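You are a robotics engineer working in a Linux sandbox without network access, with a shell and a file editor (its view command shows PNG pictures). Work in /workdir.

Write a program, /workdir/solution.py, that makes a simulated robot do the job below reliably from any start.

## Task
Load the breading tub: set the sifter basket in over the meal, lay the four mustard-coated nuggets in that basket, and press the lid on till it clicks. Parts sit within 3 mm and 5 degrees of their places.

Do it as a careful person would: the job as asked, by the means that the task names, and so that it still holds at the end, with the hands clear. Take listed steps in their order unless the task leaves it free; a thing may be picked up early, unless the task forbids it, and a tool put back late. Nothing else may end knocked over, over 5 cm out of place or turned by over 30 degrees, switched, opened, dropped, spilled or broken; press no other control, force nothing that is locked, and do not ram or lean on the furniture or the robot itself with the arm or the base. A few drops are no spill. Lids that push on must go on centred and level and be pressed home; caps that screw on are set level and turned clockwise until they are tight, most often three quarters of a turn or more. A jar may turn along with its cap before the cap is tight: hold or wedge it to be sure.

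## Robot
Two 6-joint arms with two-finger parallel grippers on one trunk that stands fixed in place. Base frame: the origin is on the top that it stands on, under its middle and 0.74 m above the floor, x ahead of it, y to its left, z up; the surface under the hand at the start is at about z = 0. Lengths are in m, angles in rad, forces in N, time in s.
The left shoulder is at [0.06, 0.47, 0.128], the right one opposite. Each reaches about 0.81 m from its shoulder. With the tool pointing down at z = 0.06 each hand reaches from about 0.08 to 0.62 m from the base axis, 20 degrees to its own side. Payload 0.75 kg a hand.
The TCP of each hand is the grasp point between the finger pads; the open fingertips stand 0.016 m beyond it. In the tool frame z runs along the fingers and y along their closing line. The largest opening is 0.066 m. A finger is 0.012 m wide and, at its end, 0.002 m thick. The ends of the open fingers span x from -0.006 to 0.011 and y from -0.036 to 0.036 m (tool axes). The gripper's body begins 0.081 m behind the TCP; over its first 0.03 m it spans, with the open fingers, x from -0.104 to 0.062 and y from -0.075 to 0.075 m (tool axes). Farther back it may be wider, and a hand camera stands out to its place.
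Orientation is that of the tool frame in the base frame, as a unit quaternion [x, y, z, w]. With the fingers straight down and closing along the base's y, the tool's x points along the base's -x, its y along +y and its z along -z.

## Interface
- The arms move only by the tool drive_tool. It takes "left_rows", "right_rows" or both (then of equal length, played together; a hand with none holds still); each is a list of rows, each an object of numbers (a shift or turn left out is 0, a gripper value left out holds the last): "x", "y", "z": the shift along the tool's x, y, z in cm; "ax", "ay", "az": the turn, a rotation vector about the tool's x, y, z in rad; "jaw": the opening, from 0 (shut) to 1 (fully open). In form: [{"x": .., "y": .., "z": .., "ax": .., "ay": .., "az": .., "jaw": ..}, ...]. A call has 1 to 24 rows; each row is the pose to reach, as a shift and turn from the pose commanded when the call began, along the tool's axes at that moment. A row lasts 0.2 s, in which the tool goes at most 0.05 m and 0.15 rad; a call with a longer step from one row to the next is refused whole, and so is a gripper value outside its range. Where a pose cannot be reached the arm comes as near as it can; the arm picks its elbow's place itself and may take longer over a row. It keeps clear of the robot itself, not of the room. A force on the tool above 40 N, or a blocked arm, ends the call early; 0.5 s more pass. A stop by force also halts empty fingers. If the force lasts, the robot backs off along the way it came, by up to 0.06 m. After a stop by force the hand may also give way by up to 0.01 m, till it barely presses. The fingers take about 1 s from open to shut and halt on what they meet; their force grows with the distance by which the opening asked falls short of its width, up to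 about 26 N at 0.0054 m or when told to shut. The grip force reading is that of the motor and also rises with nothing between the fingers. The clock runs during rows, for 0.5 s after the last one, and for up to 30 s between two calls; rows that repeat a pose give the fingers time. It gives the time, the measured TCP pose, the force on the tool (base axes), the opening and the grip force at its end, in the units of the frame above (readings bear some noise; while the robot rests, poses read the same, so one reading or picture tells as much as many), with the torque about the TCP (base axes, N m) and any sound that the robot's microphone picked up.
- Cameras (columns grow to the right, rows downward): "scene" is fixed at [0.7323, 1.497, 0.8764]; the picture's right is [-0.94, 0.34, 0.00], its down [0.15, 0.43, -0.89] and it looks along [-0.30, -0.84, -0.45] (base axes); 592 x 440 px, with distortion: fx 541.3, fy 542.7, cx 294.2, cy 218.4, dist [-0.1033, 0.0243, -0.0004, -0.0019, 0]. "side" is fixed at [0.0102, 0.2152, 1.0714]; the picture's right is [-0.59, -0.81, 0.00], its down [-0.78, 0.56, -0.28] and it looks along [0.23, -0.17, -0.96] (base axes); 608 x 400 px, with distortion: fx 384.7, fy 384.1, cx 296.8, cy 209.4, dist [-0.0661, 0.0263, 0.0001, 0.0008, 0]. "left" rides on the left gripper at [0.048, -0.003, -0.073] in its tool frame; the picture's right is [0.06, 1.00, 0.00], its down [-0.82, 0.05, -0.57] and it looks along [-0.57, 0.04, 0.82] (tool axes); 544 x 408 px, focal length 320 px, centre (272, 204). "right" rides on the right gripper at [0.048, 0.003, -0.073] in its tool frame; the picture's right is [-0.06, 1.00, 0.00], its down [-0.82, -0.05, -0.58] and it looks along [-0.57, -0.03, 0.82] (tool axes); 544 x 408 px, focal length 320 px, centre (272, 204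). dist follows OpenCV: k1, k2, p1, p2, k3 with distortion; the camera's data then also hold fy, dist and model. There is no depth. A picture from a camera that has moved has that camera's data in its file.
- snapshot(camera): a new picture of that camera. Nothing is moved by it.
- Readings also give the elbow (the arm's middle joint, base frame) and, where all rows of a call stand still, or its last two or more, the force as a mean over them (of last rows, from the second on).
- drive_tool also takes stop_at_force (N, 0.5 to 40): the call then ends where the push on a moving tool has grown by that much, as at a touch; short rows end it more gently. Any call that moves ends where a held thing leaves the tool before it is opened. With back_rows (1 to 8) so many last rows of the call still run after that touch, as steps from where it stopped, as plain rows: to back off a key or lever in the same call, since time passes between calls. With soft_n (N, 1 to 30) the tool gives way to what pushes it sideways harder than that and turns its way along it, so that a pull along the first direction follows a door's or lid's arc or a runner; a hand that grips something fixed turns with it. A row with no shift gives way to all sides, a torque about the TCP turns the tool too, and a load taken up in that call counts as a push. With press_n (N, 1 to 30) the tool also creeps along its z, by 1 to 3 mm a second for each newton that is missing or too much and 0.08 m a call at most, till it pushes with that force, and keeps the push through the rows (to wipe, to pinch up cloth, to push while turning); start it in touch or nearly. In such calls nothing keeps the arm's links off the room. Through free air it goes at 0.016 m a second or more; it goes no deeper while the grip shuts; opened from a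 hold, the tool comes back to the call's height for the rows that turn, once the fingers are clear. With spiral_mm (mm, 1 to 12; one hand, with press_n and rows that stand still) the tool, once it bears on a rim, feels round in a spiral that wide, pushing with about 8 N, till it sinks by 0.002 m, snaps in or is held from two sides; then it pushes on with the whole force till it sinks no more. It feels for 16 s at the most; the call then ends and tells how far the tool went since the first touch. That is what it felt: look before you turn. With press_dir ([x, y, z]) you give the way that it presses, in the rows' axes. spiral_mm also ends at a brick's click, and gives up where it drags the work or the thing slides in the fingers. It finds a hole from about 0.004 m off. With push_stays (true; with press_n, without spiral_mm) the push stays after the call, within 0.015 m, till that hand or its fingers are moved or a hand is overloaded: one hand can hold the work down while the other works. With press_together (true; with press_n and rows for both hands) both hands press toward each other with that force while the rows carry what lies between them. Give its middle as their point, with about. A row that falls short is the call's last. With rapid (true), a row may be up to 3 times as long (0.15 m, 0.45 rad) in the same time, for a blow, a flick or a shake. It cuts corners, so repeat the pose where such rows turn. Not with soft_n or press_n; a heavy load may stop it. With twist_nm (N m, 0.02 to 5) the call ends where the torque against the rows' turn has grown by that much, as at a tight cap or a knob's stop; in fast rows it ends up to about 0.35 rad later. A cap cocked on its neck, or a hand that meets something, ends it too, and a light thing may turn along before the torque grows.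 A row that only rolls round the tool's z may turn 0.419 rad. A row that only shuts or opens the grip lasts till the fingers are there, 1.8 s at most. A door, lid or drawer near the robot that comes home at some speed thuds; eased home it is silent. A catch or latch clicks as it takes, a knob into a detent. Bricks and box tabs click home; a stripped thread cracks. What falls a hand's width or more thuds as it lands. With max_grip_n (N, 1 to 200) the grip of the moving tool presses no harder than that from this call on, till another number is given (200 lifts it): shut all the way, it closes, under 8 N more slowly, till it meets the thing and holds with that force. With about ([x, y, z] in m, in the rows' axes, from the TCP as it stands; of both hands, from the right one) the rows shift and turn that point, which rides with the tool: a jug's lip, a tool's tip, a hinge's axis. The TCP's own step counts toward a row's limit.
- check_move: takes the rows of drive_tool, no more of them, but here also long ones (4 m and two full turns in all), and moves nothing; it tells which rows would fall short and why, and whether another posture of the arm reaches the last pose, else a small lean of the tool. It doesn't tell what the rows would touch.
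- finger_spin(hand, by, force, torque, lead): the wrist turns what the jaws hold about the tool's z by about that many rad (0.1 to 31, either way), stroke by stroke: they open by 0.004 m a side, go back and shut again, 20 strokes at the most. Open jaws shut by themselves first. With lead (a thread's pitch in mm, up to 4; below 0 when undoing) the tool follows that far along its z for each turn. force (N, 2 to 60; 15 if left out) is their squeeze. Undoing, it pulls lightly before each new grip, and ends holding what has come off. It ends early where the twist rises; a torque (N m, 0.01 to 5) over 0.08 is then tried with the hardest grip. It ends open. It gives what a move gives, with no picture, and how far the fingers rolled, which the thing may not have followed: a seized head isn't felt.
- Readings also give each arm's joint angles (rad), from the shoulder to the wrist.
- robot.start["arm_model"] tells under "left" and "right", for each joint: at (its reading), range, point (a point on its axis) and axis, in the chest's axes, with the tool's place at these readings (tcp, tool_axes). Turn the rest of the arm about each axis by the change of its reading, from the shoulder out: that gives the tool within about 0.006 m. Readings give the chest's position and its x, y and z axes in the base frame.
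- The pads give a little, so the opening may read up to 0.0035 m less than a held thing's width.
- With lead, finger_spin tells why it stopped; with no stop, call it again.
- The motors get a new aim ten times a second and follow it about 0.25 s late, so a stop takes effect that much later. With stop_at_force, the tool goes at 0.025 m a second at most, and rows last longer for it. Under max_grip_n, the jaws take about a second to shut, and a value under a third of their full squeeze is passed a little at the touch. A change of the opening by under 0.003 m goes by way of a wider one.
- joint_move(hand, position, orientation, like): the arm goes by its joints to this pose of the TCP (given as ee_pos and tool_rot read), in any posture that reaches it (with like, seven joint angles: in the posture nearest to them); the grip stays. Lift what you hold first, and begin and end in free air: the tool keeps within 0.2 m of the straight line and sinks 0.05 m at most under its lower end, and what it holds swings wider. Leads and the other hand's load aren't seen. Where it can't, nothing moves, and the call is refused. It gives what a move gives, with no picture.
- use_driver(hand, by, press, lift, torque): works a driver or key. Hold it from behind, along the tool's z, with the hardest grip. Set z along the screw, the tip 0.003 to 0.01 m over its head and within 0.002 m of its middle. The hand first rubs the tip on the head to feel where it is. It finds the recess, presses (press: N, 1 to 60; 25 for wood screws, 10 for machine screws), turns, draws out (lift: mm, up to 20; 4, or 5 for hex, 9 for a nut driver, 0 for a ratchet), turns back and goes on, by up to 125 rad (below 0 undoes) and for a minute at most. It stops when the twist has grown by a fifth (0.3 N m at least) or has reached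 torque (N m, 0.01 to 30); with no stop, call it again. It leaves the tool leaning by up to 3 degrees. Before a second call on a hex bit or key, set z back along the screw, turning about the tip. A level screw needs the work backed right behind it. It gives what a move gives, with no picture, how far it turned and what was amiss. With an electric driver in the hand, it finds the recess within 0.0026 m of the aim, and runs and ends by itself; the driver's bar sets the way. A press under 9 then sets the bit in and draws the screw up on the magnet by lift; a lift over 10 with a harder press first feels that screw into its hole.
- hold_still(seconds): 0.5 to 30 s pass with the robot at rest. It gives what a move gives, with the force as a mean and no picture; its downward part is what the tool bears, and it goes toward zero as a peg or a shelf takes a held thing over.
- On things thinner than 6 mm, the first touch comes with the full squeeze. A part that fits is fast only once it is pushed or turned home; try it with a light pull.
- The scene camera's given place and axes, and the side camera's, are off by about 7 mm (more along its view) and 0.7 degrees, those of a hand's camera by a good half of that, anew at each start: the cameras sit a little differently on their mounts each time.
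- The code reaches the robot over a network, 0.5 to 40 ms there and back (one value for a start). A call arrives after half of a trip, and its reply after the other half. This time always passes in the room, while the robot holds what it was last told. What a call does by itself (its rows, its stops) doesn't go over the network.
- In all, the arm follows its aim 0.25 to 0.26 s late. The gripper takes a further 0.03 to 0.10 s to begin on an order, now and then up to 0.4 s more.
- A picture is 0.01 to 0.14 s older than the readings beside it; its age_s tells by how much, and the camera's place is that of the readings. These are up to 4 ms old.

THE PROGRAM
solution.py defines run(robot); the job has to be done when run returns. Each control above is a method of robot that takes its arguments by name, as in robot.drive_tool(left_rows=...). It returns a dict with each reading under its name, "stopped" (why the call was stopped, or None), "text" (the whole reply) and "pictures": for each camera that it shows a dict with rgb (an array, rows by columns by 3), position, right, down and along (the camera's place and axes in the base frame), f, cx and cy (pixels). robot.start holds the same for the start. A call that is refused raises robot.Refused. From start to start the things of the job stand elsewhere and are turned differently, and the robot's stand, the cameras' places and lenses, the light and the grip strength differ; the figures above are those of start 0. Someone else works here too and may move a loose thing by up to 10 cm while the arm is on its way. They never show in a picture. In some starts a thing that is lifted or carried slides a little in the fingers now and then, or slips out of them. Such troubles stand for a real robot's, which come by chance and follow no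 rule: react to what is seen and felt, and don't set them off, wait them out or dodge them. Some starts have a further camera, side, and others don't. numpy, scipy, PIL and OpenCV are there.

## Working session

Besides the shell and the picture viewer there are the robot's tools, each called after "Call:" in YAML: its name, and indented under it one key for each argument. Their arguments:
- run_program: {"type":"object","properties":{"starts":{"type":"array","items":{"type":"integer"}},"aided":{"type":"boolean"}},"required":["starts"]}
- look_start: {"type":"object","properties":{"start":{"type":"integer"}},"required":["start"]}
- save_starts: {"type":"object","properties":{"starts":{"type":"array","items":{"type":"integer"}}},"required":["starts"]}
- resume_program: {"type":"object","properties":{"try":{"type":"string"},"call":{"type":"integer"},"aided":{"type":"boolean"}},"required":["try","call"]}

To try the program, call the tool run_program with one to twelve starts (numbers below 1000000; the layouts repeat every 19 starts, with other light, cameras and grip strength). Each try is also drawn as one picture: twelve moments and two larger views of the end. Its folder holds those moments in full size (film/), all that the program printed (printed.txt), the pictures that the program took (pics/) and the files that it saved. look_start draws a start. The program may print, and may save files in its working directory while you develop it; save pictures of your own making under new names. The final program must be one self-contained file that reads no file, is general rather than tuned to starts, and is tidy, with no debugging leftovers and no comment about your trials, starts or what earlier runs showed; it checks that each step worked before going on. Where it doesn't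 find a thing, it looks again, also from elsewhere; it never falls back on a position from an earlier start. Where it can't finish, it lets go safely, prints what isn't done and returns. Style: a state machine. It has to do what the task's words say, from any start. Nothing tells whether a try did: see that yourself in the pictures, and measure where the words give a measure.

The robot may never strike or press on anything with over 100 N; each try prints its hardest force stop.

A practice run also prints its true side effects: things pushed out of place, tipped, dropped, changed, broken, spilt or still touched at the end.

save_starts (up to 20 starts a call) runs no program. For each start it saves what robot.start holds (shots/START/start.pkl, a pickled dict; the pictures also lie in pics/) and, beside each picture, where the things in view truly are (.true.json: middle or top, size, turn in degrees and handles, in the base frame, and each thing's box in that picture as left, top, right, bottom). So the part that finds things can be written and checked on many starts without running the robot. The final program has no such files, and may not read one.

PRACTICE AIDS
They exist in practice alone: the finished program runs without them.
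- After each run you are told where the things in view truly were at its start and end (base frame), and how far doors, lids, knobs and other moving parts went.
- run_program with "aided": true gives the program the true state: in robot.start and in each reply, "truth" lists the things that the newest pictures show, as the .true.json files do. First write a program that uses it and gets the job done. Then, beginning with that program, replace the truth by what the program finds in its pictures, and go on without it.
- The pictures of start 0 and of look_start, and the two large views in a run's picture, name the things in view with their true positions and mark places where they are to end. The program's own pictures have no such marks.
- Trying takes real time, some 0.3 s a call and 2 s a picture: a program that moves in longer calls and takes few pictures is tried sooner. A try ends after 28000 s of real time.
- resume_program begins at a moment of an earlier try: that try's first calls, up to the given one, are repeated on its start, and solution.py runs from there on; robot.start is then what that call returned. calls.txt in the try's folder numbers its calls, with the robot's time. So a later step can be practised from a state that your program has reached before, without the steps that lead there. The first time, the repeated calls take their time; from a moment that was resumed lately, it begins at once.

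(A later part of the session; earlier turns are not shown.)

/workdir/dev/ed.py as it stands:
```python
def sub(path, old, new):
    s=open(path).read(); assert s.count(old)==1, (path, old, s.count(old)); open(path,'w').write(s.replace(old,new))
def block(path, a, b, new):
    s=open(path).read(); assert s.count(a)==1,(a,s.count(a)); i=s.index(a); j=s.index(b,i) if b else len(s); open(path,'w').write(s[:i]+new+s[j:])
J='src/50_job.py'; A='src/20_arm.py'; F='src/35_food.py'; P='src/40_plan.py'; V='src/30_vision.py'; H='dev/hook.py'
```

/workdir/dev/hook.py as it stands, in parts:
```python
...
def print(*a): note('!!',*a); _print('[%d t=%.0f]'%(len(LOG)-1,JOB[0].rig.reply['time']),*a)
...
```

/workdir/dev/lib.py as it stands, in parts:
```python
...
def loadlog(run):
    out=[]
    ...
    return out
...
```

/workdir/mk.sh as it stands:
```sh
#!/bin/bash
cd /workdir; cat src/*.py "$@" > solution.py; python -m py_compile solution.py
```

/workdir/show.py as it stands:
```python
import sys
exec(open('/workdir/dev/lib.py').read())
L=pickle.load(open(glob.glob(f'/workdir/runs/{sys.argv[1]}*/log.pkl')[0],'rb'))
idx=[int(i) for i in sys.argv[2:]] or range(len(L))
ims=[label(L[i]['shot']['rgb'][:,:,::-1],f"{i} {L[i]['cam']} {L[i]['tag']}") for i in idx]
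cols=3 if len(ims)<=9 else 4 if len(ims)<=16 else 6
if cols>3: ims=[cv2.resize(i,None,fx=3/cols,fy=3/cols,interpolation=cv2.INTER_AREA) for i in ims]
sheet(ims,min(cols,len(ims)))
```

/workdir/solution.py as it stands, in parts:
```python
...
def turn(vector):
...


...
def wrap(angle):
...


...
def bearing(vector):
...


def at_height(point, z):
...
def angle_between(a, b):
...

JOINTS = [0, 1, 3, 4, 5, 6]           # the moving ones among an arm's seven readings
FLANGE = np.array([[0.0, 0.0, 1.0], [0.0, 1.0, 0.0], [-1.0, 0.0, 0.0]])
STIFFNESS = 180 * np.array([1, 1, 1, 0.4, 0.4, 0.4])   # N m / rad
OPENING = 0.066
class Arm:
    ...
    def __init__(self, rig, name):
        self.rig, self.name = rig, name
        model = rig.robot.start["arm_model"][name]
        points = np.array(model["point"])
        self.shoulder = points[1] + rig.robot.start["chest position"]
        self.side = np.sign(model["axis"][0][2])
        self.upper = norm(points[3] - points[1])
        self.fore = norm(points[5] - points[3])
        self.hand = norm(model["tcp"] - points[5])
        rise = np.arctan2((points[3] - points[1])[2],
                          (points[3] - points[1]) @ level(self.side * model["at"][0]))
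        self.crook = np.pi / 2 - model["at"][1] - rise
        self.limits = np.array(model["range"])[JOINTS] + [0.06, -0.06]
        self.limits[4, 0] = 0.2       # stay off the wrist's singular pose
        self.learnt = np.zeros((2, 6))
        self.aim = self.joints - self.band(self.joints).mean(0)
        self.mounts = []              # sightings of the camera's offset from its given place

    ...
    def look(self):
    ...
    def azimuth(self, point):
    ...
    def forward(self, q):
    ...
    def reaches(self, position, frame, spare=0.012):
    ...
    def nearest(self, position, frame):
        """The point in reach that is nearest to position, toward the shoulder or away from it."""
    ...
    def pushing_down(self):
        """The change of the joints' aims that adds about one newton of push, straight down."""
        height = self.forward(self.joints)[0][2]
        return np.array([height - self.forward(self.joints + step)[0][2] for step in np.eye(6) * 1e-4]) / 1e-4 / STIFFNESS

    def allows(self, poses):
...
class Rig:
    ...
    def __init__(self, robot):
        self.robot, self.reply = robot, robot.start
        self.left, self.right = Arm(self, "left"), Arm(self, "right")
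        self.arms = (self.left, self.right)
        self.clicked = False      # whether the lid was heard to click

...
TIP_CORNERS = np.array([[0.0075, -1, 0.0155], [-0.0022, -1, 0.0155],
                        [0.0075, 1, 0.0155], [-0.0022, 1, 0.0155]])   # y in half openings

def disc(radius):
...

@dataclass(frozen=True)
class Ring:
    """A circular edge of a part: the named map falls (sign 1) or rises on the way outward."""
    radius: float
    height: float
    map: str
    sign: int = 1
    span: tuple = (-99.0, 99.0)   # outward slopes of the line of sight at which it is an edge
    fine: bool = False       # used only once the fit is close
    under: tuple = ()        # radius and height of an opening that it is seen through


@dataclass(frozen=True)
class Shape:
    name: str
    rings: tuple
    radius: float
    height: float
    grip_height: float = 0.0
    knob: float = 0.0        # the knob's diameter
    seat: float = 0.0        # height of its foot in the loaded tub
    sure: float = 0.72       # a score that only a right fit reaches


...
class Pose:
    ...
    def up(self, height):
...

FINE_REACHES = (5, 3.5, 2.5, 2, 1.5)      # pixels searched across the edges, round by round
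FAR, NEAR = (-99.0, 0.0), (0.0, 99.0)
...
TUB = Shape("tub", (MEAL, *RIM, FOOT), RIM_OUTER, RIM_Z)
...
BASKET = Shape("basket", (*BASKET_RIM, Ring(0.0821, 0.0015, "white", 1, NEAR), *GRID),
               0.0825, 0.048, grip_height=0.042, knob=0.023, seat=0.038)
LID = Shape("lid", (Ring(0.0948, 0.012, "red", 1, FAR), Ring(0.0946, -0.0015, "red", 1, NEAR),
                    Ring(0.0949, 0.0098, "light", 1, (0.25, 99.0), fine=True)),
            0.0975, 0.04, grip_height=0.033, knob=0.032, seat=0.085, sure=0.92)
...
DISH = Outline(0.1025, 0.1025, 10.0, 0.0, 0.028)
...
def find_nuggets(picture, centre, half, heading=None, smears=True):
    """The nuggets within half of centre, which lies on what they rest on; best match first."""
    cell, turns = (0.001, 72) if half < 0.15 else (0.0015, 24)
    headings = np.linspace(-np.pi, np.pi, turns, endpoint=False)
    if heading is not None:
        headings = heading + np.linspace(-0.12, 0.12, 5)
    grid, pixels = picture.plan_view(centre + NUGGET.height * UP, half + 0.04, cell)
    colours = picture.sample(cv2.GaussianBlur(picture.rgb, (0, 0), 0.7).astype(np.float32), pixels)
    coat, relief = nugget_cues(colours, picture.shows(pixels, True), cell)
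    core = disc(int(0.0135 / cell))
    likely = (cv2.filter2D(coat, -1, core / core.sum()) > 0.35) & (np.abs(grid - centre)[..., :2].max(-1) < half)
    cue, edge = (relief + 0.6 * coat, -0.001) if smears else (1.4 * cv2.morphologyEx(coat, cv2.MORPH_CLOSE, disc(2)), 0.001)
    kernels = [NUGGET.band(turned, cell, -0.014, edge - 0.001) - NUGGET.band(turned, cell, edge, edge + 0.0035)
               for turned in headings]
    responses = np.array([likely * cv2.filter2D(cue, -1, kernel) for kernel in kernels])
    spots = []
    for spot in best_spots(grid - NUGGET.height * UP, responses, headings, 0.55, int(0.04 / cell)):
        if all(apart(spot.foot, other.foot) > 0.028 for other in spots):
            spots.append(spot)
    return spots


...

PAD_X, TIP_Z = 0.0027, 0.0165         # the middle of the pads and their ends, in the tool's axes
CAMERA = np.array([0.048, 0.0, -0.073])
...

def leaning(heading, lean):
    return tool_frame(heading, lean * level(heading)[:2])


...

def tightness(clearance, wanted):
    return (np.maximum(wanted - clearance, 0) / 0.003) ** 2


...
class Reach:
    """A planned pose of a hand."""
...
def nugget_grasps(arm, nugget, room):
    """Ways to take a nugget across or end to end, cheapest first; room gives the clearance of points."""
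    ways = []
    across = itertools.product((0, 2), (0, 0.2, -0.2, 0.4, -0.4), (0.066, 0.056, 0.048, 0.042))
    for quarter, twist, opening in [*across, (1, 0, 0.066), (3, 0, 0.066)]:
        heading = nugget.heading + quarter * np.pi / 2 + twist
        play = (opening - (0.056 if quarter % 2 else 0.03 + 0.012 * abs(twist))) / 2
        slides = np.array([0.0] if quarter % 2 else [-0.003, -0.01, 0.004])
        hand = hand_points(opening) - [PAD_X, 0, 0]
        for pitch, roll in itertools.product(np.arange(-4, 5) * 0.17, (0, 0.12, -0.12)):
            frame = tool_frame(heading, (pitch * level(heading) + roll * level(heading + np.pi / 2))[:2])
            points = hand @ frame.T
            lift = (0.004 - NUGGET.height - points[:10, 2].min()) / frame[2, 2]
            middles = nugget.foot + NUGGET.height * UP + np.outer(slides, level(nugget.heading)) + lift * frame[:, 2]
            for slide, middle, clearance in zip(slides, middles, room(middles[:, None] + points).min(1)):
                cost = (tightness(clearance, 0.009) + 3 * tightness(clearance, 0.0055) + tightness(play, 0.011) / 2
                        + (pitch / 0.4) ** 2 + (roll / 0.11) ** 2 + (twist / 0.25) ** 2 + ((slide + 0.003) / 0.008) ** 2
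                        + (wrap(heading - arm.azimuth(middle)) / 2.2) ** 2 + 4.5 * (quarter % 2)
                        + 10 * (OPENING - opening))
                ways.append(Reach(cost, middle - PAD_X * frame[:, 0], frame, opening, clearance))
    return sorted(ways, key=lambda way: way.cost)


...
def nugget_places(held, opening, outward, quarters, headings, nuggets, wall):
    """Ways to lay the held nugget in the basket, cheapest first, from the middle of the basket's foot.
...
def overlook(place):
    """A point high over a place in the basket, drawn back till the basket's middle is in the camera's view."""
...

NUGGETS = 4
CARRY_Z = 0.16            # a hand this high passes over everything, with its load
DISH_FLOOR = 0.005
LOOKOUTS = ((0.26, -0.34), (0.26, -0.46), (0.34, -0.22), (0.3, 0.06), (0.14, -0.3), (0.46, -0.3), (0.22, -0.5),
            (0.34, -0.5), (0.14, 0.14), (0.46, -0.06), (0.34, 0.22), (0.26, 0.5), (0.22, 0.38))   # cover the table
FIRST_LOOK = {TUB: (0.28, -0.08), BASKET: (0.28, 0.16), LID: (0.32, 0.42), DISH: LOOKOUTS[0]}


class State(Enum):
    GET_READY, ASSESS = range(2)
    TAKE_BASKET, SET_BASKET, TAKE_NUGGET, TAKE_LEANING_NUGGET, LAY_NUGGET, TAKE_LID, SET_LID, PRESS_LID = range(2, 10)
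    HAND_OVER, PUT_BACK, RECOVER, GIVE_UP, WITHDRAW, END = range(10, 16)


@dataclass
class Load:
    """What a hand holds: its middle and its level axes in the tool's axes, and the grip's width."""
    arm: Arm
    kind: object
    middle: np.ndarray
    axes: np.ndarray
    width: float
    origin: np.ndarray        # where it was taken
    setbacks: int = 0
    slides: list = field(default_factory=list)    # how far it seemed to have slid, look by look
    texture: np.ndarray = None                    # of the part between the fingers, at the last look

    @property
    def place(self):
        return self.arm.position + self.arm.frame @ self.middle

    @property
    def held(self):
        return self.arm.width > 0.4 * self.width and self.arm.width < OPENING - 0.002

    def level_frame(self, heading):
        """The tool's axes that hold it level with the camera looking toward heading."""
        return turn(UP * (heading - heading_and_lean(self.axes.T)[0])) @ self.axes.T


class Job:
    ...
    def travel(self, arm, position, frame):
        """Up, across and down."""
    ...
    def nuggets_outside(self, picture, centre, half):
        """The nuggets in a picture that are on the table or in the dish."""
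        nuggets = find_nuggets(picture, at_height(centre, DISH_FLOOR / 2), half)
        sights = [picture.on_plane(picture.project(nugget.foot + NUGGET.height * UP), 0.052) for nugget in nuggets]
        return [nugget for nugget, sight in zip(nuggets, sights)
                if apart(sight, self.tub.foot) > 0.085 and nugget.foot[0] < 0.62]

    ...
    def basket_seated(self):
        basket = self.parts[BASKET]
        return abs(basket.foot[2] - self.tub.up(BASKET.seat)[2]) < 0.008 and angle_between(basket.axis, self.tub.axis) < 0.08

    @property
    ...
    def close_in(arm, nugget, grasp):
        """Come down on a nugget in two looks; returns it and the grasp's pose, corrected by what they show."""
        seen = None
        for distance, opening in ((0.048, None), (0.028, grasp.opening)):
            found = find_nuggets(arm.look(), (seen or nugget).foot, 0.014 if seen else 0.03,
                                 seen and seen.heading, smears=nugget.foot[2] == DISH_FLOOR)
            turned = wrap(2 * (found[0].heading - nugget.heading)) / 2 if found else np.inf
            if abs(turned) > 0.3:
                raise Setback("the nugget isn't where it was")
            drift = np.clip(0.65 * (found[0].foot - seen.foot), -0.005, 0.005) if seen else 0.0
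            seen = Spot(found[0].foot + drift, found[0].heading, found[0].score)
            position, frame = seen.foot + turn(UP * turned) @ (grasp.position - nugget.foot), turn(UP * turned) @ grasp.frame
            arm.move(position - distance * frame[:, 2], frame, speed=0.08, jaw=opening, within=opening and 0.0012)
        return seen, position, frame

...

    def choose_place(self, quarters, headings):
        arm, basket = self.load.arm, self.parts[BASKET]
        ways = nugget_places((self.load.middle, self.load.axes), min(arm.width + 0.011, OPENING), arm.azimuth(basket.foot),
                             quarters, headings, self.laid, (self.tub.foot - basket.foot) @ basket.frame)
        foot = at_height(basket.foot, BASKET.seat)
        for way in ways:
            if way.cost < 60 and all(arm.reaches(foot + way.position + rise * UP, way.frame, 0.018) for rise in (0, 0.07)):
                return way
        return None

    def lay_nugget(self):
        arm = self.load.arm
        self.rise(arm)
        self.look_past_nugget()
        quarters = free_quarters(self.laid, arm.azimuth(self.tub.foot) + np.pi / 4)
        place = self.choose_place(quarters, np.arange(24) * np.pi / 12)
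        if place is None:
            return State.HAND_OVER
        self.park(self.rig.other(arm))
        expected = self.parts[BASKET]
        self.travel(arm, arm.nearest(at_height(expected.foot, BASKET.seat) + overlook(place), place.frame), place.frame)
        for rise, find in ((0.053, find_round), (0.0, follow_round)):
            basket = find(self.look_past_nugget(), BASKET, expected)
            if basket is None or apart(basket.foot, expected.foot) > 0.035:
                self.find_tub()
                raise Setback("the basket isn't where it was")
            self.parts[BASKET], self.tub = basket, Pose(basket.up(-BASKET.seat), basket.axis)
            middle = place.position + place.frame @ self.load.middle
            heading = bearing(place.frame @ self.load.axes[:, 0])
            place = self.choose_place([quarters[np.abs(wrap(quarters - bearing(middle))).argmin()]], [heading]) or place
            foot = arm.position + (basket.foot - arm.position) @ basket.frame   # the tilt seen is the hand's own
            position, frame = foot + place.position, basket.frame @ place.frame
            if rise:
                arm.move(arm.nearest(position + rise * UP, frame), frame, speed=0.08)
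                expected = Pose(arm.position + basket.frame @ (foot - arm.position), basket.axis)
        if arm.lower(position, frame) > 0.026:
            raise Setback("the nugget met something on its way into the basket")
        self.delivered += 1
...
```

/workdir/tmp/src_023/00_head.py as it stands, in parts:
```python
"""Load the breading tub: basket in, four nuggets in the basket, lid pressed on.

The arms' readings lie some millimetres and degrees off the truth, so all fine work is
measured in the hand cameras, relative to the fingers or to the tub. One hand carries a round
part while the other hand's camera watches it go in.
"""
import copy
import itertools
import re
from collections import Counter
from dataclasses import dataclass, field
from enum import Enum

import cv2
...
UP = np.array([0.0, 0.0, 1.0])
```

```bash
cd /workdir && python - <<'E'
exec(open('dev/ed.py').read())
HD='src/00_head.py'
block(HD,'"""Load the breading tub','import copy','''"""Load the breading tub: basket in, four nuggets in the basket, lid pressed on.

The arms' readings lie some millimetres and degrees off the truth, so all fine work is
measured in the hand cameras, relative to the fingers or to the tub. One hand carries a round
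part while the other hand's camera watches it go in.

The job is a state machine. ASSESS looks into the tub, which checks the step before, and picks
the next one from what it sees there. A step that goes wrong leads to RECOVER and a fresh look.
"""
''')
sub(HD,'from enum import Enum\n','from enum import Enum, auto\n')
sub(A,"JOINTS = [0, 1, 3, 4, 5, 6]           # the moving","JOINTS = [0, 1, 3, 4, 5, 6]  # the moving")
sub(A,"0.4, 0.4, 0.4])   # N m","0.4, 0.4, 0.4])  # N m")
sub(A,"= 0.2       # stay off","= 0.2  # stay off")
sub(A,"self.mounts = []              # sightings","self.mounts = []  # sightings")
sub(A,"self.clicked = False      # whether","self.clicked = False  # whether")
sub(A,"""        return np.array([height - self.forward(self.joints + step)[0][2] for step in np.eye(6) * 1e-4]) / 1e-4 / STIFFNESS
""","""        drops = [height - self.forward(self.joints + step)[0][2] for step in np.eye(6) * 1e-4]
        return np.array(drops) / 1e-4 / STIFFNESS
""")
sub(V,"0.0155]])   # y in","0.0155]])  # y in")
sub(V,"(-99.0, 99.0)   # outward","(-99.0, 99.0)  # outward")
sub(V,"fine: bool = False       # used","fine: bool = False  # used")
sub(V,"under: tuple = ()        # radius","under: tuple = ()  # radius")
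sub(V,"knob: float = 0.0        # the","knob: float = 0.0  # the")
sub(V,"seat: float = 0.0        # height","seat: float = 0.0  # height")
sub(V,"sure: float = 0.72       # a","sure: float = 0.72  # a")
sub(V,"2, 1.5)      # pixels","2, 1.5)  # pixels")
sub(V,'class Shape:\n','class Shape:\n    """A round part: its edges and its measures."""\n')
sub(F,"""    cue, edge = (relief + 0.6 * coat, -0.001) if smears else (1.4 * cv2.morphologyEx(coat, cv2.MORPH_CLOSE, disc(2)), 0.001)
""","""    if smears:
        cue, edge = relief + 0.6 * coat, -0.001
    else:
        cue, edge = 1.4 * cv2.morphologyEx(coat, cv2.MORPH_CLOSE, disc(2)), 0.001
""")
sub(P,"0.0027, 0.0165         # the","0.0027, 0.0165  # the")
sub(P,"""                cost = (tightness(clearance, 0.009) + 3 * tightness(clearance, 0.0055) + tightness(play, 0.011) / 2
                        + (pitch / 0.4) ** 2 + (roll / 0.11) ** 2 + (twist / 0.25) ** 2 + ((slide + 0.003) / 0.008) ** 2
                        + (wrap(heading - arm.azimuth(middle)) / 2.2) ** 2 + 4.5 * (quarter % 2)
                        + 10 * (OPENING - opening))
                ways.append(Reach(cost, middle""","""                tight = tightness(clearance, 0.009) + 3 * tightness(clearance, 0.0055) + tightness(play, 0.011) / 2
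                awkward = ((pitch / 0.4) ** 2 + (roll / 0.11) ** 2 + (twist / 0.25) ** 2
                           + ((slide + 0.003) / 0.008) ** 2 + (wrap(heading - arm.azimuth(middle)) / 2.2) ** 2)
                cost = tight + awkward + 4.5 * (quarter % 2) + 10 * (OPENING - opening)
                ways.append(Reach(cost, middle""")
sub(P,"def tightness(clearance, wanted):\n",'def tightness(clearance, wanted):\n    """The cost of having less clearance than wanted."""\n')
sub(P,"def leaning(heading, lean):\n",'def leaning(heading, lean):\n    """Tool axes with the fingers swung toward heading by lean."""\n')
block(J,"NUGGETS = 4\n","@dataclass\nclass Load","""NUGGETS = 4
CARRY_Z = 0.16  # a hand this high passes over everything, with its load
DISH_FLOOR = 0.005
WORK_X = 0.62  # no hand reaches a nugget farther ahead
LOOKOUTS = ((0.26, -0.34), (0.26, -0.46), (0.34, -0.22), (0.3, 0.06), (0.14, -0.3), (0.46, -0.3), (0.22, -0.5),
            (0.34, -0.5), (0.14, 0.14), (0.46, -0.06), (0.34, 0.22), (0.26, 0.5), (0.22, 0.38))  # cover the table
FIRST_LOOK = {TUB: (0.28, -0.08), BASKET: (0.28, 0.16), LID: (0.32, 0.42), DISH: LOOKOUTS[0]}  # searches begin here


class State(Enum):
    GET_READY = auto()
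    ASSESS = auto()
    TAKE_BASKET = auto()
    SET_BASKET = auto()
    TAKE_NUGGET = auto()
    TAKE_LEANING_NUGGET = auto()
    LAY_NUGGET = auto()
    TAKE_LID = auto()
    SET_LID = auto()
    PRESS_LID = auto()
    HAND_OVER = auto()
    PUT_BACK = auto()
    RECOVER = auto()
    GIVE_UP = auto()
    WITHDRAW = auto()
    END = auto()


""")
sub(J,"nugget.foot[0] < 0.62]","nugget.foot[0] < WORK_X]")
sub(J,"origin: np.ndarray        # where","origin: np.ndarray  # where")
sub(J,"default_factory=list)    # how","default_factory=list)  # how")
sub(J,"texture: np.ndarray = None                    # of","texture: np.ndarray = None  # of")
import re
s=open(J).read()
s=re.sub(r'(\S) {3,}# ',r'\1  # ',s); open(J,'w').write(s)
sub(J,"""        return abs(basket.foot[2] - self.tub.up(BASKET.seat)[2]) < 0.008 and angle_between(basket.axis, self.tub.axis) < 0.08
""","""        rise = basket.foot[2] - self.tub.up(BASKET.seat)[2]
        return abs(rise) < 0.008 and angle_between(basket.axis, self.tub.axis) < 0.08
""")
sub(J,"""            position, frame = seen.foot + turn(UP * turned) @ (grasp.position - nugget.foot), turn(UP * turned) @ grasp.frame
""","""            position = seen.foot + turn(UP * turned) @ (grasp.position - nugget.foot)
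            frame = turn(UP * turned) @ grasp.frame
""")
block(J,"    def choose_place(","    def lay_nugget",'''    def choose_place(self, quarters, headings):
        """The cheapest way that the arm has to lay its nugget in one of these quarters, or None."""
        load, arm, basket = self.load, self.load.arm, self.parts[BASKET]
        opening, wall = min(arm.width + 0.011, OPENING), (self.tub.foot - basket.foot) @ basket.frame
        foot = at_height(basket.foot, BASKET.seat)
        for way in nugget_places((load.middle, load.axes), opening, arm.azimuth(foot), quarters, headings,
                                 self.laid, wall):
            if way.cost < 60 and all(arm.reaches(foot + way.position + z * UP, way.frame, 0.018) for z in (0, 0.07)):
                return way
        return None

''')
sub(J,"""        self.travel(arm, arm.nearest(at_height(expected.foot, BASKET.seat) + overlook(place), place.frame), place.frame)
""","""        above = at_height(expected.foot, BASKET.seat) + overlook(place)
        self.travel(arm, arm.nearest(above, place.frame), place.frame)
""")
sub(J,"""            place = self.choose_place([quarters[np.abs(wrap(quarters - bearing(middle))).argmin()]], [heading]) or place
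""","""            quarter = quarters[np.abs(wrap(quarters - bearing(middle))).argmin()]
            place = self.choose_place([quarter], [heading]) or place
""")
E
./mk.sh; awk 'length>120 {print FILENAME":"FNR": "length}' solution.py; python - <<'E'
import ast,re
src=open('/workdir/solution.py').read(); t=ast.parse(src)
names=[]
for n in ast.walk(t):
    if isinstance(n,(ast.FunctionDef,ast.ClassDef)): names.append(n.name)
for n in t.body:
    if isinstance(n,ast.Assign):
        names+= [x.id for tg in n.targets for x in ast.walk(tg) if isinstance(x,ast.Name)]
print([n for n in names if len(re.findall(r'\b'+n+r'\b',src))<2])
print(re.findall(r'\n\n\n\n+',src).__len__())
E
grep -n -B3 -A1 "^# ------" solution.py | head -70
```

```text
['run', 'get_ready', 'assess', 'take_basket', 'take_lid', 'set_basket', 'set_lid', 'press_lid', 'take_nugget', 'take_leaning_nugget', 'lay_nugget', 'hand_over', 'put_back', 'recover', 'give_up', 'withdraw']
0
26-    """A step went wrong in a way that calls for a fresh look and another try."""
27-
28-
29:# ---------------------------------------------------------------- geometry
30-
--
90-    return bearing(-(swing.T @ frame)[:, 0]), np.array([-vector[1], vector[0]])
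91-
92-
93:# ---------------------------------------------------------------- arms
94-
--
324-        return self.right if arm is self.left else self.left
325-
326-
327:# ---------------------------------------------------------------- pictures
328-
--
419-    return -picture.axes @ shift if np.abs(miss).max() < 5 and norm(shift) < 0.02 else None
420-
421-
422:# ---------------------------------------------------------------- round parts
423-
--
655-    return tub if tub.score > 0.4 and tub.count > 40 else None
656-
657-
658:# ---------------------------------------------------------------- nuggets and their dish
659-
--
778-    return best_spots(grid, responses, dish.heading + turns, -1.0, 9)[0]
779-
780-
781:# ---------------------------------------------------------------- room for the hand
782-
--
965-    return above - max((eye - sight * eye[2] / sight[2]) @ ahead, 0.0) * ahead
966-
967-
968:# ---------------------------------------------------------------- the job
969-
```

```bash
cd /workdir && ./mk.sh dev/hook.py
```

```text
(no output)
```

Call:
run_program:
  starts: [98,81,82,83,84,85,86,89]
  aided: true

```text
start 98: the program ran to its end; ended at 521 s after 361 calls; force stops 0; side effects: none; picture: runs/024_start98/film.png
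truly, at the start (base frame, m): breading tub middle [0.386, -0.116, 0.046], turned 73.0 degrees; sifter basket middle [0.363, 0.121, 0.032], turned 164.0 degrees; mustard-coated catfish nugget middle [0.29, -0.283, 0.016], turned 58.0 degrees; mustard-coated catfish nugget middle [0.294, -0.361, 0.016], turned 0.0 degrees; mustard-coated catfish nugget middle [0.383, -0.487, 0.011], turned 7.0 degrees; mustard-coated catfish nugget middle [0.475, -0.284, 0.011], turned 172.0 degrees; breading tub lid middle [0.313, 0.417, 0.026], turned 141.0 degrees; square glass dish middle [0.355, -0.355, 0.014], turned -90.0 degrees; green drying board middle [0.359, 0.241, 0.004], turned -91.0 degrees; breading tub leaflet middle [0.615, -0.095, 0.133], turned -90.0 degrees
truly, at the end (base frame, m): breading tub middle [0.386, -0.116, 0.046], turned 73.0 degrees; sifter basket middle [0.386, -0.116, 0.062], turned 130.0 degrees; mustard-coated catfish nugget middle [0.385, -0.072, 0.053], turned 162.0 degrees; mustard-coated catfish nugget middle [0.434, -0.116, 0.053], turned -135.0 degrees; mustard-coated catfish nugget middle [0.339, -0.119, 0.053], turned 136.0 degrees; mustard-coated catfish nugget middle [0.391, -0.162, 0.053], turned -137.0 degrees; breading tub lid middle [0.386, -0.116, 0.104], turned 70.0 degrees; square glass dish middle [0.353, -0.357, 0.014], turned -90.0 degrees; green drying board middle [0.359, 0.241, 0.004], turned -91.0 degrees; breading tub leaflet middle [0.615, -0.095, 0.133], turned -90.0 degrees
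[35 t=161] TAKE_NUGGET: the nugget isn't where it was
[48 t=257] TAKE_NUGGET: the right hand was stopped in row 4 (right hand): the held thing left the tool; the commanded pose is now the measured one
pictures 83 cpu 77

start 81: the program ran to its end; ended at 422 s after 306 calls; force stops 0; side effects: none; picture: runs/024_start81/film.png
truly, at the start (base frame, m): breading tub middle [0.355, -0.095, 0.046], turned -90.0 degrees; sifter basket middle [0.308, 0.122, 0.032], turned 91.0 degrees; mustard-coated catfish nugget middle [0.326, -0.225, 0.011], turned 73.0 degrees; mustard-coated catfish nugget middle [0.502, -0.506, 0.011], turned -167.0 degrees; mustard-coated catfish nugget middle [0.291, -0.319, 0.016], turned 41.0 degrees; mustard-coated catfish nugget middle [0.311, -0.5, 0.011], turned -160.0 degrees; breading tub lid middle [0.281, 0.382, 0.027], turned 54.0 degrees; green drying board middle [0.351, 0.247, 0.004], turned -87.0 degrees; square glass dish middle [0.355, -0.355, 0.014], turned -90.0 degrees; breading tub leaflet middle [0.599, -0.118, 0.133], turned -90.0 degrees
truly, at the end (base frame, m): breading tub middle [0.355, -0.095, 0.046], turned -90.0 degrees; sifter basket middle [0.355, -0.095, 0.062], turned 64.0 degrees; mustard-coated catfish nugget middle [0.352, -0.052, 0.053], turned 150.0 degrees; mustard-coated catfish nugget middle [0.312, -0.098, 0.053], turned -57.0 degrees; mustard-coated catfish nugget middle [0.357, -0.14, 0.053], turned 140.0 degrees; mustard-coated catfish nugget middle [0.402, -0.092, 0.053], turned -50.0 degrees; breading tub lid middle [0.355, -0.095, 0.104], turned -3.0 degrees; square glass dish middle [0.355, -0.355, 0.014], turned -90.0 degrees; green drying board middle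 [0.351, 0.247, 0.004], turned -87.0 degrees; breading tub leaflet middle [0.599, -0.118, 0.133], turned -90.0 degrees
pictures 75 cpu 62

start 82: the program ran to its end; ended at 454 s after 344 calls; force stops 0; side effects: none; picture: runs/024_start82/film.png
truly, at the start (base frame, m): breading tub middle [0.309, -0.082, 0.046], turned 3.0 degrees; sifter basket middle [0.246, 0.191, 0.032], turned -173.0 degrees; mustard-coated catfish nugget middle [0.153, 0.033, 0.011], turned -15.0 degrees; mustard-coated catfish nugget middle [0.236, -0.29, 0.016], turned 50.0 degrees; mustard-coated catfish nugget middle [0.309, -0.261, 0.016], turned 16.0 degrees; mustard-coated catfish nugget middle [0.178, -0.388, 0.011], turned 17.0 degrees; breading tub lid middle [0.285, 0.46, 0.028], turned 61.0 degrees; green drying board middle [0.304, 0.327, 0.004], turned -89.0 degrees; breading tub leaflet middle [0.552, 0.058, 0.133], turned -90.0 degrees; square glass dish middle [0.305, -0.305, 0.014], turned -90.0 degrees
truly, at the end (base frame, m): breading tub middle [0.31, -0.083, 0.046], turned 4.0 degrees; sifter basket middle [0.31, -0.084, 0.062], turned 178.0 degrees; mustard-coated catfish nugget middle [0.311, -0.131, 0.053], turned -30.0 degrees; mustard-coated catfish nugget middle [0.263, -0.089, 0.053], turned 119.0 degrees; mustard-coated catfish nugget middle [0.356, -0.08, 0.053], turned -45.0 degrees; mustard-coated catfish nugget middle [0.308, -0.037, 0.053], turned -32.0 degrees; breading tub lid middle [0.31, -0.083, 0.104], turned 2.0 degrees; green drying board middle [0.304, 0.327, 0.004], turned -89.0 degrees; square glass dish middle [0.305, -0.302, 0.014], turned -91.0 degrees; breading tub leaflet middle [0.552, 0.058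, 0.133], turned -90.0 degrees
[6 t=38] SET_BASKET: the left hand was stopped in row 1 (left hand): the held thing left the tool; the commanded pose is now the measured one
pictures 76 cpu 61

start 83: the program ran to its end; ended at 473 s after 331 calls; force stops 0; side effects: none; picture: runs/024_start83/film.png
truly, at the start (base frame, m): breading tub middle [0.351, 0.019, 0.046], turned -80.0 degrees; sifter basket middle [0.336, 0.231, 0.032], turned 177.0 degrees; mustard-coated catfish nugget middle [0.348, -0.208, 0.016], turned 32.0 degrees; mustard-coated catfish nugget middle [0.15, -0.121, 0.011], turned 46.0 degrees; mustard-coated catfish nugget middle [0.235, -0.319, 0.011], turned -175.0 degrees; mustard-coated catfish nugget middle [0.49, -0.232, 0.011], turned -180.0 degrees; breading tub lid middle [0.315, 0.483, 0.028], turned -111.0 degrees; square glass dish middle [0.355, -0.255, 0.014], turned -90.0 degrees; breading tub leaflet middle [0.601, 0.097, 0.133], turned -97.0 degrees; green drying board middle [0.342, 0.358, 0.004], turned -92.0 degrees
truly, at the end (base frame, m): breading tub middle [0.352, 0.019, 0.046], turned -80.0 degrees; sifter basket middle [0.352, 0.02, 0.062], turned 162.0 degrees; mustard-coated catfish nugget middle [0.312, 0.006, 0.053], turned -25.0 degrees; mustard-coated catfish nugget middle [0.337, 0.066, 0.053], turned 3.0 degrees; mustard-coated catfish nugget middle [0.393, 0.039, 0.053], turned 136.0 degrees; mustard-coated catfish nugget middle [0.365, -0.021, 0.053], turned 156.0 degrees; breading tub lid middle [0.352, 0.019, 0.104], turned -170.0 degrees; green drying board middle [0.342, 0.358, 0.004], turned -92.0 degrees; square glass dish middle [0.356, -0.255, 0.014], turned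 -90.0 degrees; breading tub leaflet middle [0.601, 0.097, 0.133], turned -97.0 degrees
pictures 71 cpu 71

start 84: the program ran to its end; ended at 387 s after 288 calls; force stops 0; side effects: none; picture: runs/024_start84/film.png
truly, at the start (base frame, m): breading tub middle [0.275, -0.06, 0.046], turned -8.0 degrees; sifter basket middle [0.232, 0.19, 0.032], turned -17.0 degrees; mustard-coated catfish nugget middle [0.12, -0.236, 0.011], turned 75.0 degrees; mustard-coated catfish nugget middle [0.359, -0.248, 0.016], turned -92.0 degrees; mustard-coated catfish nugget middle [0.442, -0.329, 0.011], turned 14.0 degrees; mustard-coated catfish nugget middle [0.334, -0.471, 0.011], turned -72.0 degrees; breading tub lid middle [0.33, 0.469, 0.028], turned -170.0 degrees; square glass dish middle [0.305, -0.305, 0.014], turned -90.0 degrees; breading tub leaflet middle [0.558, -0.047, 0.133], turned -89.0 degrees; green drying board middle [0.319, 0.318, 0.004], turned -85.0 degrees
truly, at the end (base frame, m): breading tub middle [0.276, -0.059, 0.046], turned -9.0 degrees; sifter basket middle [0.275, -0.06, 0.062], turned -31.0 degrees; mustard-coated catfish nugget middle [0.287, -0.099, 0.053], turned -16.0 degrees; mustard-coated catfish nugget middle [0.233, -0.071, 0.053], turned -30.0 degrees; mustard-coated catfish nugget middle [0.263, -0.015, 0.053], turned -18.0 degrees; mustard-coated catfish nugget middle [0.32, -0.048, 0.053], turned -33.0 degrees; breading tub lid middle [0.276, -0.059, 0.104], turned 118.0 degrees; green drying board middle [0.319, 0.318, 0.004], turned -85.0 degrees; square glass dish middle [0.305, -0.305, 0.014], turned -90.0 degrees; breading tub leaflet middle [0.558, -0.047, 0.133], turned -89.0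 degrees
pictures 67 cpu 53

start 85: the program ran to its end; ended at 432 s after 309 calls; force stops 0; side effects: none; picture: runs/024_start85/film.png
truly, at the start (base frame, m): breading tub middle [0.299, -0.031, 0.046], turned -177.0 degrees; sifter basket middle [0.258, 0.168, 0.032], turned -95.0 degrees; mustard-coated catfish nugget middle [0.495, -0.28, 0.011], turned 36.0 degrees; mustard-coated catfish nugget middle [0.365, -0.38, 0.016], turned 94.0 degrees; mustard-coated catfish nugget middle [0.26, -0.178, 0.011], turned -61.0 degrees; mustard-coated catfish nugget middle [0.202, -0.309, 0.011], turned 165.0 degrees; breading tub lid middle [0.318, 0.442, 0.028], turned -48.0 degrees; square glass dish middle [0.355, -0.305, 0.014], turned -90.0 degrees; green drying board middle [0.355, 0.29, 0.004], turned -90.0 degrees; breading tub leaflet middle [0.602, 0.017, 0.133], turned -90.0 degrees
truly, at the end (base frame, m): breading tub middle [0.299, -0.032, 0.046], turned -177.0 degrees; sifter basket middle [0.299, -0.032, 0.062], turned -103.0 degrees; mustard-coated catfish nugget middle [0.288, 0.013, 0.053], turned 0.0 degrees; mustard-coated catfish nugget middle [0.257, -0.042, 0.053], turned 150.0 degrees; mustard-coated catfish nugget middle [0.34, -0.021, 0.053], turned 57.0 degrees; mustard-coated catfish nugget middle [0.31, -0.074, 0.053], turned 151.0 degrees; breading tub lid middle [0.299, -0.032, 0.104], turned -106.0 degrees; square glass dish middle [0.355, -0.305, 0.014], turned -90.0 degrees; green drying board middle [0.355, 0.29, 0.004], turned -90.0 degrees
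pictures 70 cpu 69

start 86: the program ran to its end; ended at 476 s after 339 calls; force stops 0; side effects: none; picture: runs/024_start86/film.png
truly, at the start (base frame, m): breading tub middle [0.397, -0.022, 0.046], turned 84.0 degrees; sifter basket middle [0.394, 0.216, 0.032], turned -107.0 degrees; mustard-coated catfish nugget middle [0.36, -0.359, 0.016], turned -35.0 degrees; mustard-coated catfish nugget middle [0.281, -0.354, 0.016], turned 16.0 degrees; mustard-coated catfish nugget middle [0.181, -0.319, 0.011], turned 136.0 degrees; mustard-coated catfish nugget middle [0.499, -0.348, 0.011], turned -16.0 degrees; breading tub lid middle [0.383, 0.447, 0.028], turned -79.0 degrees; square glass dish middle [0.355, -0.305, 0.014], turned -90.0 degrees; green drying board middle [0.362, 0.303, 0.004], turned -89.0 degrees; breading tub leaflet middle [0.61, -0.026, 0.133], turned -90.0 degrees
truly, at the end (base frame, m): breading tub middle [0.397, -0.023, 0.046], turned 84.0 degrees; sifter basket middle [0.397, -0.023, 0.062], turned -126.0 degrees; mustard-coated catfish nugget middle [0.359, -0.028, 0.053], turned -67.0 degrees; mustard-coated catfish nugget middle [0.402, -0.066, 0.053], turned -24.0 degrees; mustard-coated catfish nugget middle [0.441, -0.021, 0.053], turned 121.0 degrees; breading tub lid middle [0.397, -0.023, 0.104], turned -135.0 degrees; square glass dish middle [0.355, -0.305, 0.014], turned -90.0 degrees; green drying board middle [0.362, 0.303, 0.004], turned -89.0 degrees
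pictures 83 cpu 89

start 89: the program ran to its end; ended at 634 s after 419 calls; force stops 0; side effects: none; picture: runs/024_start89/film.png
truly, at the start (base frame, m): breading tub middle [0.264, 0.024, 0.046], turned -178.0 degrees; sifter basket middle [0.232, 0.269, 0.031], turned -1.0 degrees; mustard-coated catfish nugget middle [0.283, -0.108, 0.011], turned -80.0 degrees; mustard-coated catfish nugget middle [0.221, -0.324, 0.011], turned 159.0 degrees; mustard-coated catfish nugget middle [0.411, 0.04, 0.011], turned -76.0 degrees; mustard-coated catfish nugget middle [0.325, -0.386, 0.011], turned 59.0 degrees; breading tub lid middle [0.343, 0.49, 0.028], turned 11.0 degrees; green drying board middle [0.347, 0.345, 0.004], turned -90.0 degrees; square glass dish middle [0.355, -0.255, 0.014], turned -90.0 degrees; breading tub leaflet middle [0.607, -0.099, 0.133], turned -89.0 degrees
truly, at the end (base frame, m): breading tub middle [0.261, 0.027, 0.046], turned -178.0 degrees; sifter basket middle [0.26, 0.026, 0.062], turned -14.0 degrees; mustard-coated catfish nugget middle [0.237, 0.072, 0.053], turned 111.0 degrees; mustard-coated catfish nugget middle [0.283, -0.012, 0.053], turned 169.0 degrees; mustard-coated catfish nugget middle [0.303, 0.047, 0.053], turned -19.0 degrees; mustard-coated catfish nugget middle [0.222, -0.003, 0.053], turned 149.0 degrees; breading tub lid middle [0.261, 0.027, 0.104], turned -59.0 degrees; green drying board middle [0.347, 0.345, 0.004], turned -90.0 degrees; square glass dish middle [0.355, -0.255, 0.014], turned -90.0 degrees; breading tub leaflet middle [0.607, -0.099, 0.133], turned -89.0 degrees
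[23 t=102] TAKE_NUGGET: the nugget isn't where it was
[28 t=157] LAY_NUGGET: the right hand was stopped in row 4 (right hand): the held thing left the tool; the commanded pose is now the measured one
[33 t=215] LAY_NUGGET: the right hand was stopped in row 4 (right hand): the held thing left the tool; the commanded pose is now the measured one
[38 t=273] LAY_NUGGET: the right hand was stopped in row 3 (right hand): the held thing left the tool; the commanded pose is now the measured one
pictures 88 cpu 90
```

```bash
cd /workdir && grep -n "laid" runs/024_start86/trace.txt | tail -3 | cut -c1-200; python - <<'E'
exec(open('dev/lib.py').read())
L=loadlog('024_start86')
for i in (-12,-8,-1):
    print(i,L[i]['tag'],[(t['centre'],t['tilt']) for t in L[i]['truth'] if 'nugget' in t['name']])
E
sed -n 38,100p runs/024_start89/trace.txt | cut -c1-170; grep -n -A22 "slide" runs/024_start98/trace.txt | cut -c1-160 | head -60
```

```text
129:   [58] tub [405.6 -26.9   0.3] 0.54 ['basket'] [ 1.9 -1.3 -0.9] tilt 2.1 true [ 2. -2. 38.] 0 laid ['41@-179 s1.15', '43@1 s0.98', '43@-86 s0.96', '46@92 s0.93']
144:   [67] tub [406.  -26.5  -0.1] 0.51 ['basket'] [ 0.2 -0.  -1.1] tilt 2.1 true [ 0.  0. 38.] 0 laid ['38@-175 s1.14', '44@1 s0.96', '43@-86 s0.94', '45@91 s0.91']
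173:   [82] tub [405.6 -27.8  -1.5] 0.00 ['basket', 'lid'] [ 0.2 -0.  -1.1] tilt 2.1 true [ 0.  0. 38.] 0 laid ['38@-175 s1.14', '44@1 s0.96', '43@-86 s0.94', '45@91 s0.91']
-12 set_lid watch_tub [([0.359, -0.028, 0.053], 0), ([0.402, -0.065, 0.053], 0), ([0.441, -0.02, 0.053], 0), ([0.394, 0.022, 0.053], 0)]
-8 set_lid servo [([0.359, -0.028, 0.053], 0), ([0.402, -0.065, 0.053], 0), ([0.441, -0.02, 0.053], 0), ([0.394, 0.022, 0.053], 0)]
-1 assess view [([0.359, -0.028, 0.053], 0), ([0.402, -0.066, 0.053], 0), ([0.441, -0.021, 0.053], 0), ([0.394, 0.021, 0.053], 0)]
ASSESS t=110 cpu 17
   [24] tub [270.9  24.8  -0.2] 0.92 ['basket'] [-0.5 -0.7 -0.7] tilt 1.1 true [-1. -1. 38.] 0 laid []
TAKE_NUGGET t=120 cpu 18
   [25] nuggets_outside ['[355. -56.] 0 s1.39']
   [25] dish [ 360.5 -241. ] -2 s0.64
   [26] nuggets_outside ['[345. -61.] 5 s1.81', '[413.  55.] 10 s1.27']
   [26] refit [ 350.  -242.5] -1 s0.05
   [26] grasp right [356.2 -65.   24.9] head 162 lean [-35.   18.5] open 56 clear 5.2 cost 9.9
   [27] close_in ['[355. -67.] 0 s0.88']
   [28] close_in ['[353. -69.] 0 s0.88']
   [28] lower right short 0.0 miss [-1.4  0.4 -1.4] [2.3 0.4 1.6]
   [28] grip right 26.2 9.6
LAY_NUGGET t=156 cpu 24
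   [28] heard None stopped stopped in row 4 (right hand): the held thing left the tool; the commanded pose is now the measured one
!! LAY_NUGGET: the right hand was stopped in row 4 (right hand): the held thing left the tool; the commanded pose is now the measured one
RECOVER t=157 cpu 24
ASSESS t=168 cpu 24
   [29] tub [270.6  24.7  -0.1] 0.92 ['basket'] [-0.5 -0.7 -0.7] tilt 1.4 true [-1. -1. 38.] 0 laid []
TAKE_NUGGET t=180 cpu 25
   [30] nuggets_outside ['[343.  -51.5] -15 s1.51']
   [30] dish [ 360.5 -239.5] -2 s0.66
   [31] nuggets_outside ['[335.  -56.5] -15 s1.78', '[414.   54.5] 10 s1.18']
   [31] refit [ 357.5 -242.5] -2 s0.02
   [31] grasp right [342.1 -62.6  26. ] head 142 lean [-18.8  23.4] open 66 clear 4.9 cost 8.5
   [32] close_in ['[337.  -62.5] -20 s1.04']
   [33] close_in ['[341.  -67.5] -20 s0.87']
   [33] lower right short 0.0 miss [-0.5 -0.4 -0.6] [-4.6 -5.2  1.3]
   [33] grip right 24.3 9.3
LAY_NUGGET t=214 cpu 31
   [33] heard None stopped stopped in row 4 (right hand): the held thing left the tool; the commanded pose is now the measured one
!! LAY_NUGGET: the right hand was stopped in row 4 (right hand): the held thing left the tool; the commanded pose is now the measured one
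RECOVER t=215 cpu 31
ASSESS t=226 cpu 32
   [34] tub [270.7  24.7  -0.4] 0.90 ['basket'] [-0.5 -0.7 -0.7] tilt 1.2 true [-1. -1. 38.] 0 laid []
TAKE_NUGGET t=236 cpu 32
   [35] nuggets_outside ['[341.5 -45.5] -45 s1.32']
   [35] dish [ 360.5 -239.5] -2 s0.65
   [36] nuggets_outside ['[331.5 -49.5] -35 s1.45', '[413.5  54.5] 10 s1.22']
   [36] refit [ 360.5 -238. ] -2 s0.00
   [36] grasp right [339.3 -59.5  25.4] head 134 lean [-21.9  33. ] open 66 clear 4.4 cost 8.6
   [37] close_in ['[334.5 -55.5] -40 s1.01']
   [38] close_in ['[337.5 -63.5] -47 s1.01']
   [38] lower right short 0.0 miss [-0.2 -0.1  1.7] [-0.3 -1.1  2.1]
   [38] grip right 20.3 7.2
LAY_NUGGET t=272 cpu 38
   [38] heard None stopped stopped in row 3 (right hand): the held thing left the tool; the commanded pose is now the measured one
!! LAY_NUGGET: the right hand was stopped in row 3 (right hand): the held thing left the tool; the commanded pose is now the measured one
RECOVER t=273 cpu 38
ASSESS t=283 cpu 39
   [39] tub [267.8  27.4  -0.1] 0.92 ['basket'] [-0.3 -0.8 -0.8] tilt 1.2 true [-1. -1. 38.] 0 laid []
TAKE_NUGGET t=294 cpu 40
   [40] nuggets_outside ['[338.5 -44. ] -45 s1.34']
   [40] dish [ 359. -241.] -2 s0.59
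   [41] nuggets_outside ['[329.5 -47. ] -40 s1.57', '[412.5  54. ] 10 s1.17']
   [41] refit [ 359.  -242.5] -2 s-0.00
   [41] grasp right [337.6 -52.8  26. ] head 129 lean [-23.6  18.6] open 66 clear 5.1 cost 6.3
   [42] close_in ['[330.5 -49. ] -40 s1.09']
   [43] close_in ['[329.5 -52. ] -40 s1.11']
   [43] lower right short 0.0 miss [ 0.4 -2.2 -1.9] [ 0.8 -0.3  2.4]
   [43] grip right 30.3 9.8
LAY_NUGGET t=328 cpu 46
   [44] look_past_nugget ['[ 2. -3.] 7 s0.65']
   [44] place [-23.1  37.3  35.3] head -1 lean [17.1 15.2] open 41 clear 6.8 cost 2.2
98:   [48] slide [ 0.  22.9  0. ]
99-   [48] heard None stopped stopped in row 4 (right hand): the held thing left the tool; the commanded pose is now the measured one
100-!! TAKE_NUGGET: the right hand was stopped in row 4 (right hand): the held thing left the tool; the commanded pose is now the measured one
101-RECOVER t=257 cpu 38
102-ASSESS t=267 cpu 38
103-   [49] tub [ 393.4 -106.6    0.2] 0.80 ['basket'] [-0.3 -0.5 -0.8] tilt 2.4 true [-1. -1. 38.] 0 laid ['45@91 s1.12', '45@-177 s1.03']
104-TAKE_NUGGET t=274 cpu 39
105-   [50] nuggets_outside ['[ 304. -359.] 90 s1.37', '[ 484. -281.] -105 s1.27', '[353.5 -98. ] 30 s1.17']
106-   [50] dish [ 366.5 -355. ] 0 s0.64
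107-   [51] nuggets_outside ['[ 301. -359.] 85 s1.41']
108-   [51] refit [ 363.5 -353.5] 0 s0.82
109-   [51] grasp right [ 302.7 -357.2   28.3] head 85 lean [-7.7 -9.1] open 42 clear 7.9 cost 3.4
110-   [52] close_in ['[ 300. -357.] 85 s1.12']
111-   [53] close_in ['[ 296. -356.] 88 s0.56']
112-   [53] lower right short 0.0 miss [0.2 0.9 0.8] [0.3 2.2 2.3]
113-   [53] grip right 31.1 9.8
114-LAY_NUGGET t=299 cpu 44
115-   [54] look_past_nugget ['[-4.  0.] 3 s0.75']
116-   [54] place [45.9 -3.6 33.8] head -45 lean [3.8 9.8] open 42 clear 7.2 cost 1.1
117-   [55] look_past_nugget ['[0. 1.] -3 s0.87']
118-   [55] lay_nugget basket [ 389.7 -109.4   36.3] tilt 1.9 s0.81 n188
119-   [55] place [45.9 -3.6 33.7] head -45 lean [3.9 9.8] open 42 clear 7.2 cost 1.1
120-   [56] look_past_nugget ['[1. 1.] -3 s0.85']
--
136:   [61] slide [ 0.  22.9  0. ]
137-TAKE_NUGGET t=374 cpu 52
138-   [62] nuggets_outside ['[ 484. -272.] -105 s1.31', '[355.  -96.5] 30 s1.23']
139-   [62] dish [ 368. -355.] 0 s0.67
140-   [63] nuggets_outside ['[ 479. -270.] -100 s1.52']
141-   [63] refit [ 359.  -353.5] 0 s0.48
142-   [63] grasp right [ 480.7 -263.3   24.6] head -123 lean [-5.8  3.7] open 66 clear 0.6 cost 21.6
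143-   [64] close_in ['[ 478. -271.] -105 s1.07']
144-   [65] close_in ['[ 475. -270.] -105 s1.02']
145-   [65] lower right short 0.0 miss [ 0.8 -0.6  0. ] [1.3 0.8 2. ]
146-   [65] grip right 39.5 10.7
147-LAY_NUGGET t=408 cpu 57
148-   [66] look_past_nugget ['[13. -4.] 3 s0.59']
149-   [66] place [ -2.5 -23.2  30.3] head -75 lean [-6.6 -1.8] open 50 clear 4.2 cost 3.5
150-   [67] look_past_nugget []
151-   [67] lay_nugget basket [ 389.1 -109.1   36.3] tilt 2.4 s0.70 n160
152-   [67] place [  0.8 -35.8  30.3] head -75 lean [-6.6 -1.8] open 50 clear 4.2 cost 3.5
153-   [68] look_past_nugget []
154-   [68] follow [ 387.3 -110.5   36.8] tilt 2.4 s0.66 n136
155-   [68] place [  0.8 -35.8  30.3] head -75 lean [-6.6 -1.8] open 50 clear 4.2 cost 3.5
156-   [68] lower right short 0.0 miss [-0.2 -0.3 -0.1] [0.1 2.1 7. ]
157-ASSESS t=436 cpu 62
158-   [69] tub [ 393.  -106.5    0.7] 0.76 ['basket'] [-0.3 -0.4 -0.8] tilt 2.3 true [-1. -1. 38.] 0 laid ['45@93 s1.12', '46@-176 s1.03', '45@-82 s0.94', '49@
```

```bash
cd /workdir && python show.py 024_start89 26 27 28 31 32 33 37 38 43 && python - <<'E'
exec(open('dev/lib.py').read())
L=loadlog('024_start89')
for i in (26,27,28,31,32,33,36,37,38,41,42,43,44):
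    e=L[i]; l=e['last']
    print(i,np.array(l['right_ee_pos'])*1e3,np.round(l['right_joint angles'],2).tolist(),[(t['centre'],t['yaw'],t['tilt']) for t in e['truth'] if 'nugget' in t['name'] and -.09<t['centre'][1]<0])
E
```

```text
26 [346.7 -76.3 176.8] [0.96, 0.53, 0.0, 0.98, -0.03, 1.71, -0.41] [([0.346, -0.074, 0.011], -80.0, 0)]
27 [ 424.1 -102.3  108.6] [0.58, 0.87, 0.0, 0.74, 0.61, 1.86, -2.17] [([0.346, -0.074, 0.011], -80.0, 0)]
28 [394.9 -89.4  63.7] [0.61, 0.77, 0.0, 1.08, 0.63, 1.58, -2.21] [([0.346, -0.074, 0.011], -80.0, 0)]
31 [340.5 -74.9 175. ] [0.96, 0.51, 0.0, 1.01, -0.02, 1.69, -0.42] [([0.335, -0.07, 0.011], -101.0, 0)]
32 [ 380.  -108.9  130.9] [0.64, 0.45, 0.0, 1.35, 0.53, 1.4, -1.96] [([0.335, -0.07, 0.011], -101.0, 0)]
33 [358.4 -87.8  66.5] [0.7, 0.48, 0.0, 1.53, 0.58, 1.13, -1.94] [([0.335, -0.07, 0.011], -101.0, 0)]
36 [337.5 -69.7 174.8] [0.98, 0.53, 0.0, 0.99, -0.03, 1.7, -0.41] [([0.331, -0.061, 0.011], -123.0, 0)]
37 [ 381.4 -122.9  117.4] [0.55, 0.43, 0.0, 1.5, 0.72, 1.32, -2.0] [([0.331, -0.061, 0.011], -123.0, 0)]
38 [356.7 -91.9  63.8] [0.64, 0.47, 0.0, 1.63, 0.8, 1.09, -2.02] [([0.331, -0.061, 0.011], -123.0, 0)]
41 [331.3 -63.4 173.5] [0.99, 0.54, 0.0, 0.98, -0.02, 1.7, -0.41] [([0.329, -0.059, 0.011], -126.0, 0)]
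42 [384.4 -89.7 129.4] [0.67, 0.6, 0.0, 1.11, 0.51, 1.57, -1.61] [([0.329, -0.059, 0.011], -126.0, 0)]
43 [357.  -69.2  67.5] [0.74, 0.61, 0.0, 1.29, 0.53, 1.36, -1.65] [([0.329, -0.059, 0.011], -126.0, 0)]
44 [336.4 -61.8 159.7] [0.78, 0.52, 0.0, 1.14, 0.51, 1.57, -1.49] [([0.328, -0.061, 0.145], -127.0, 49)]
```

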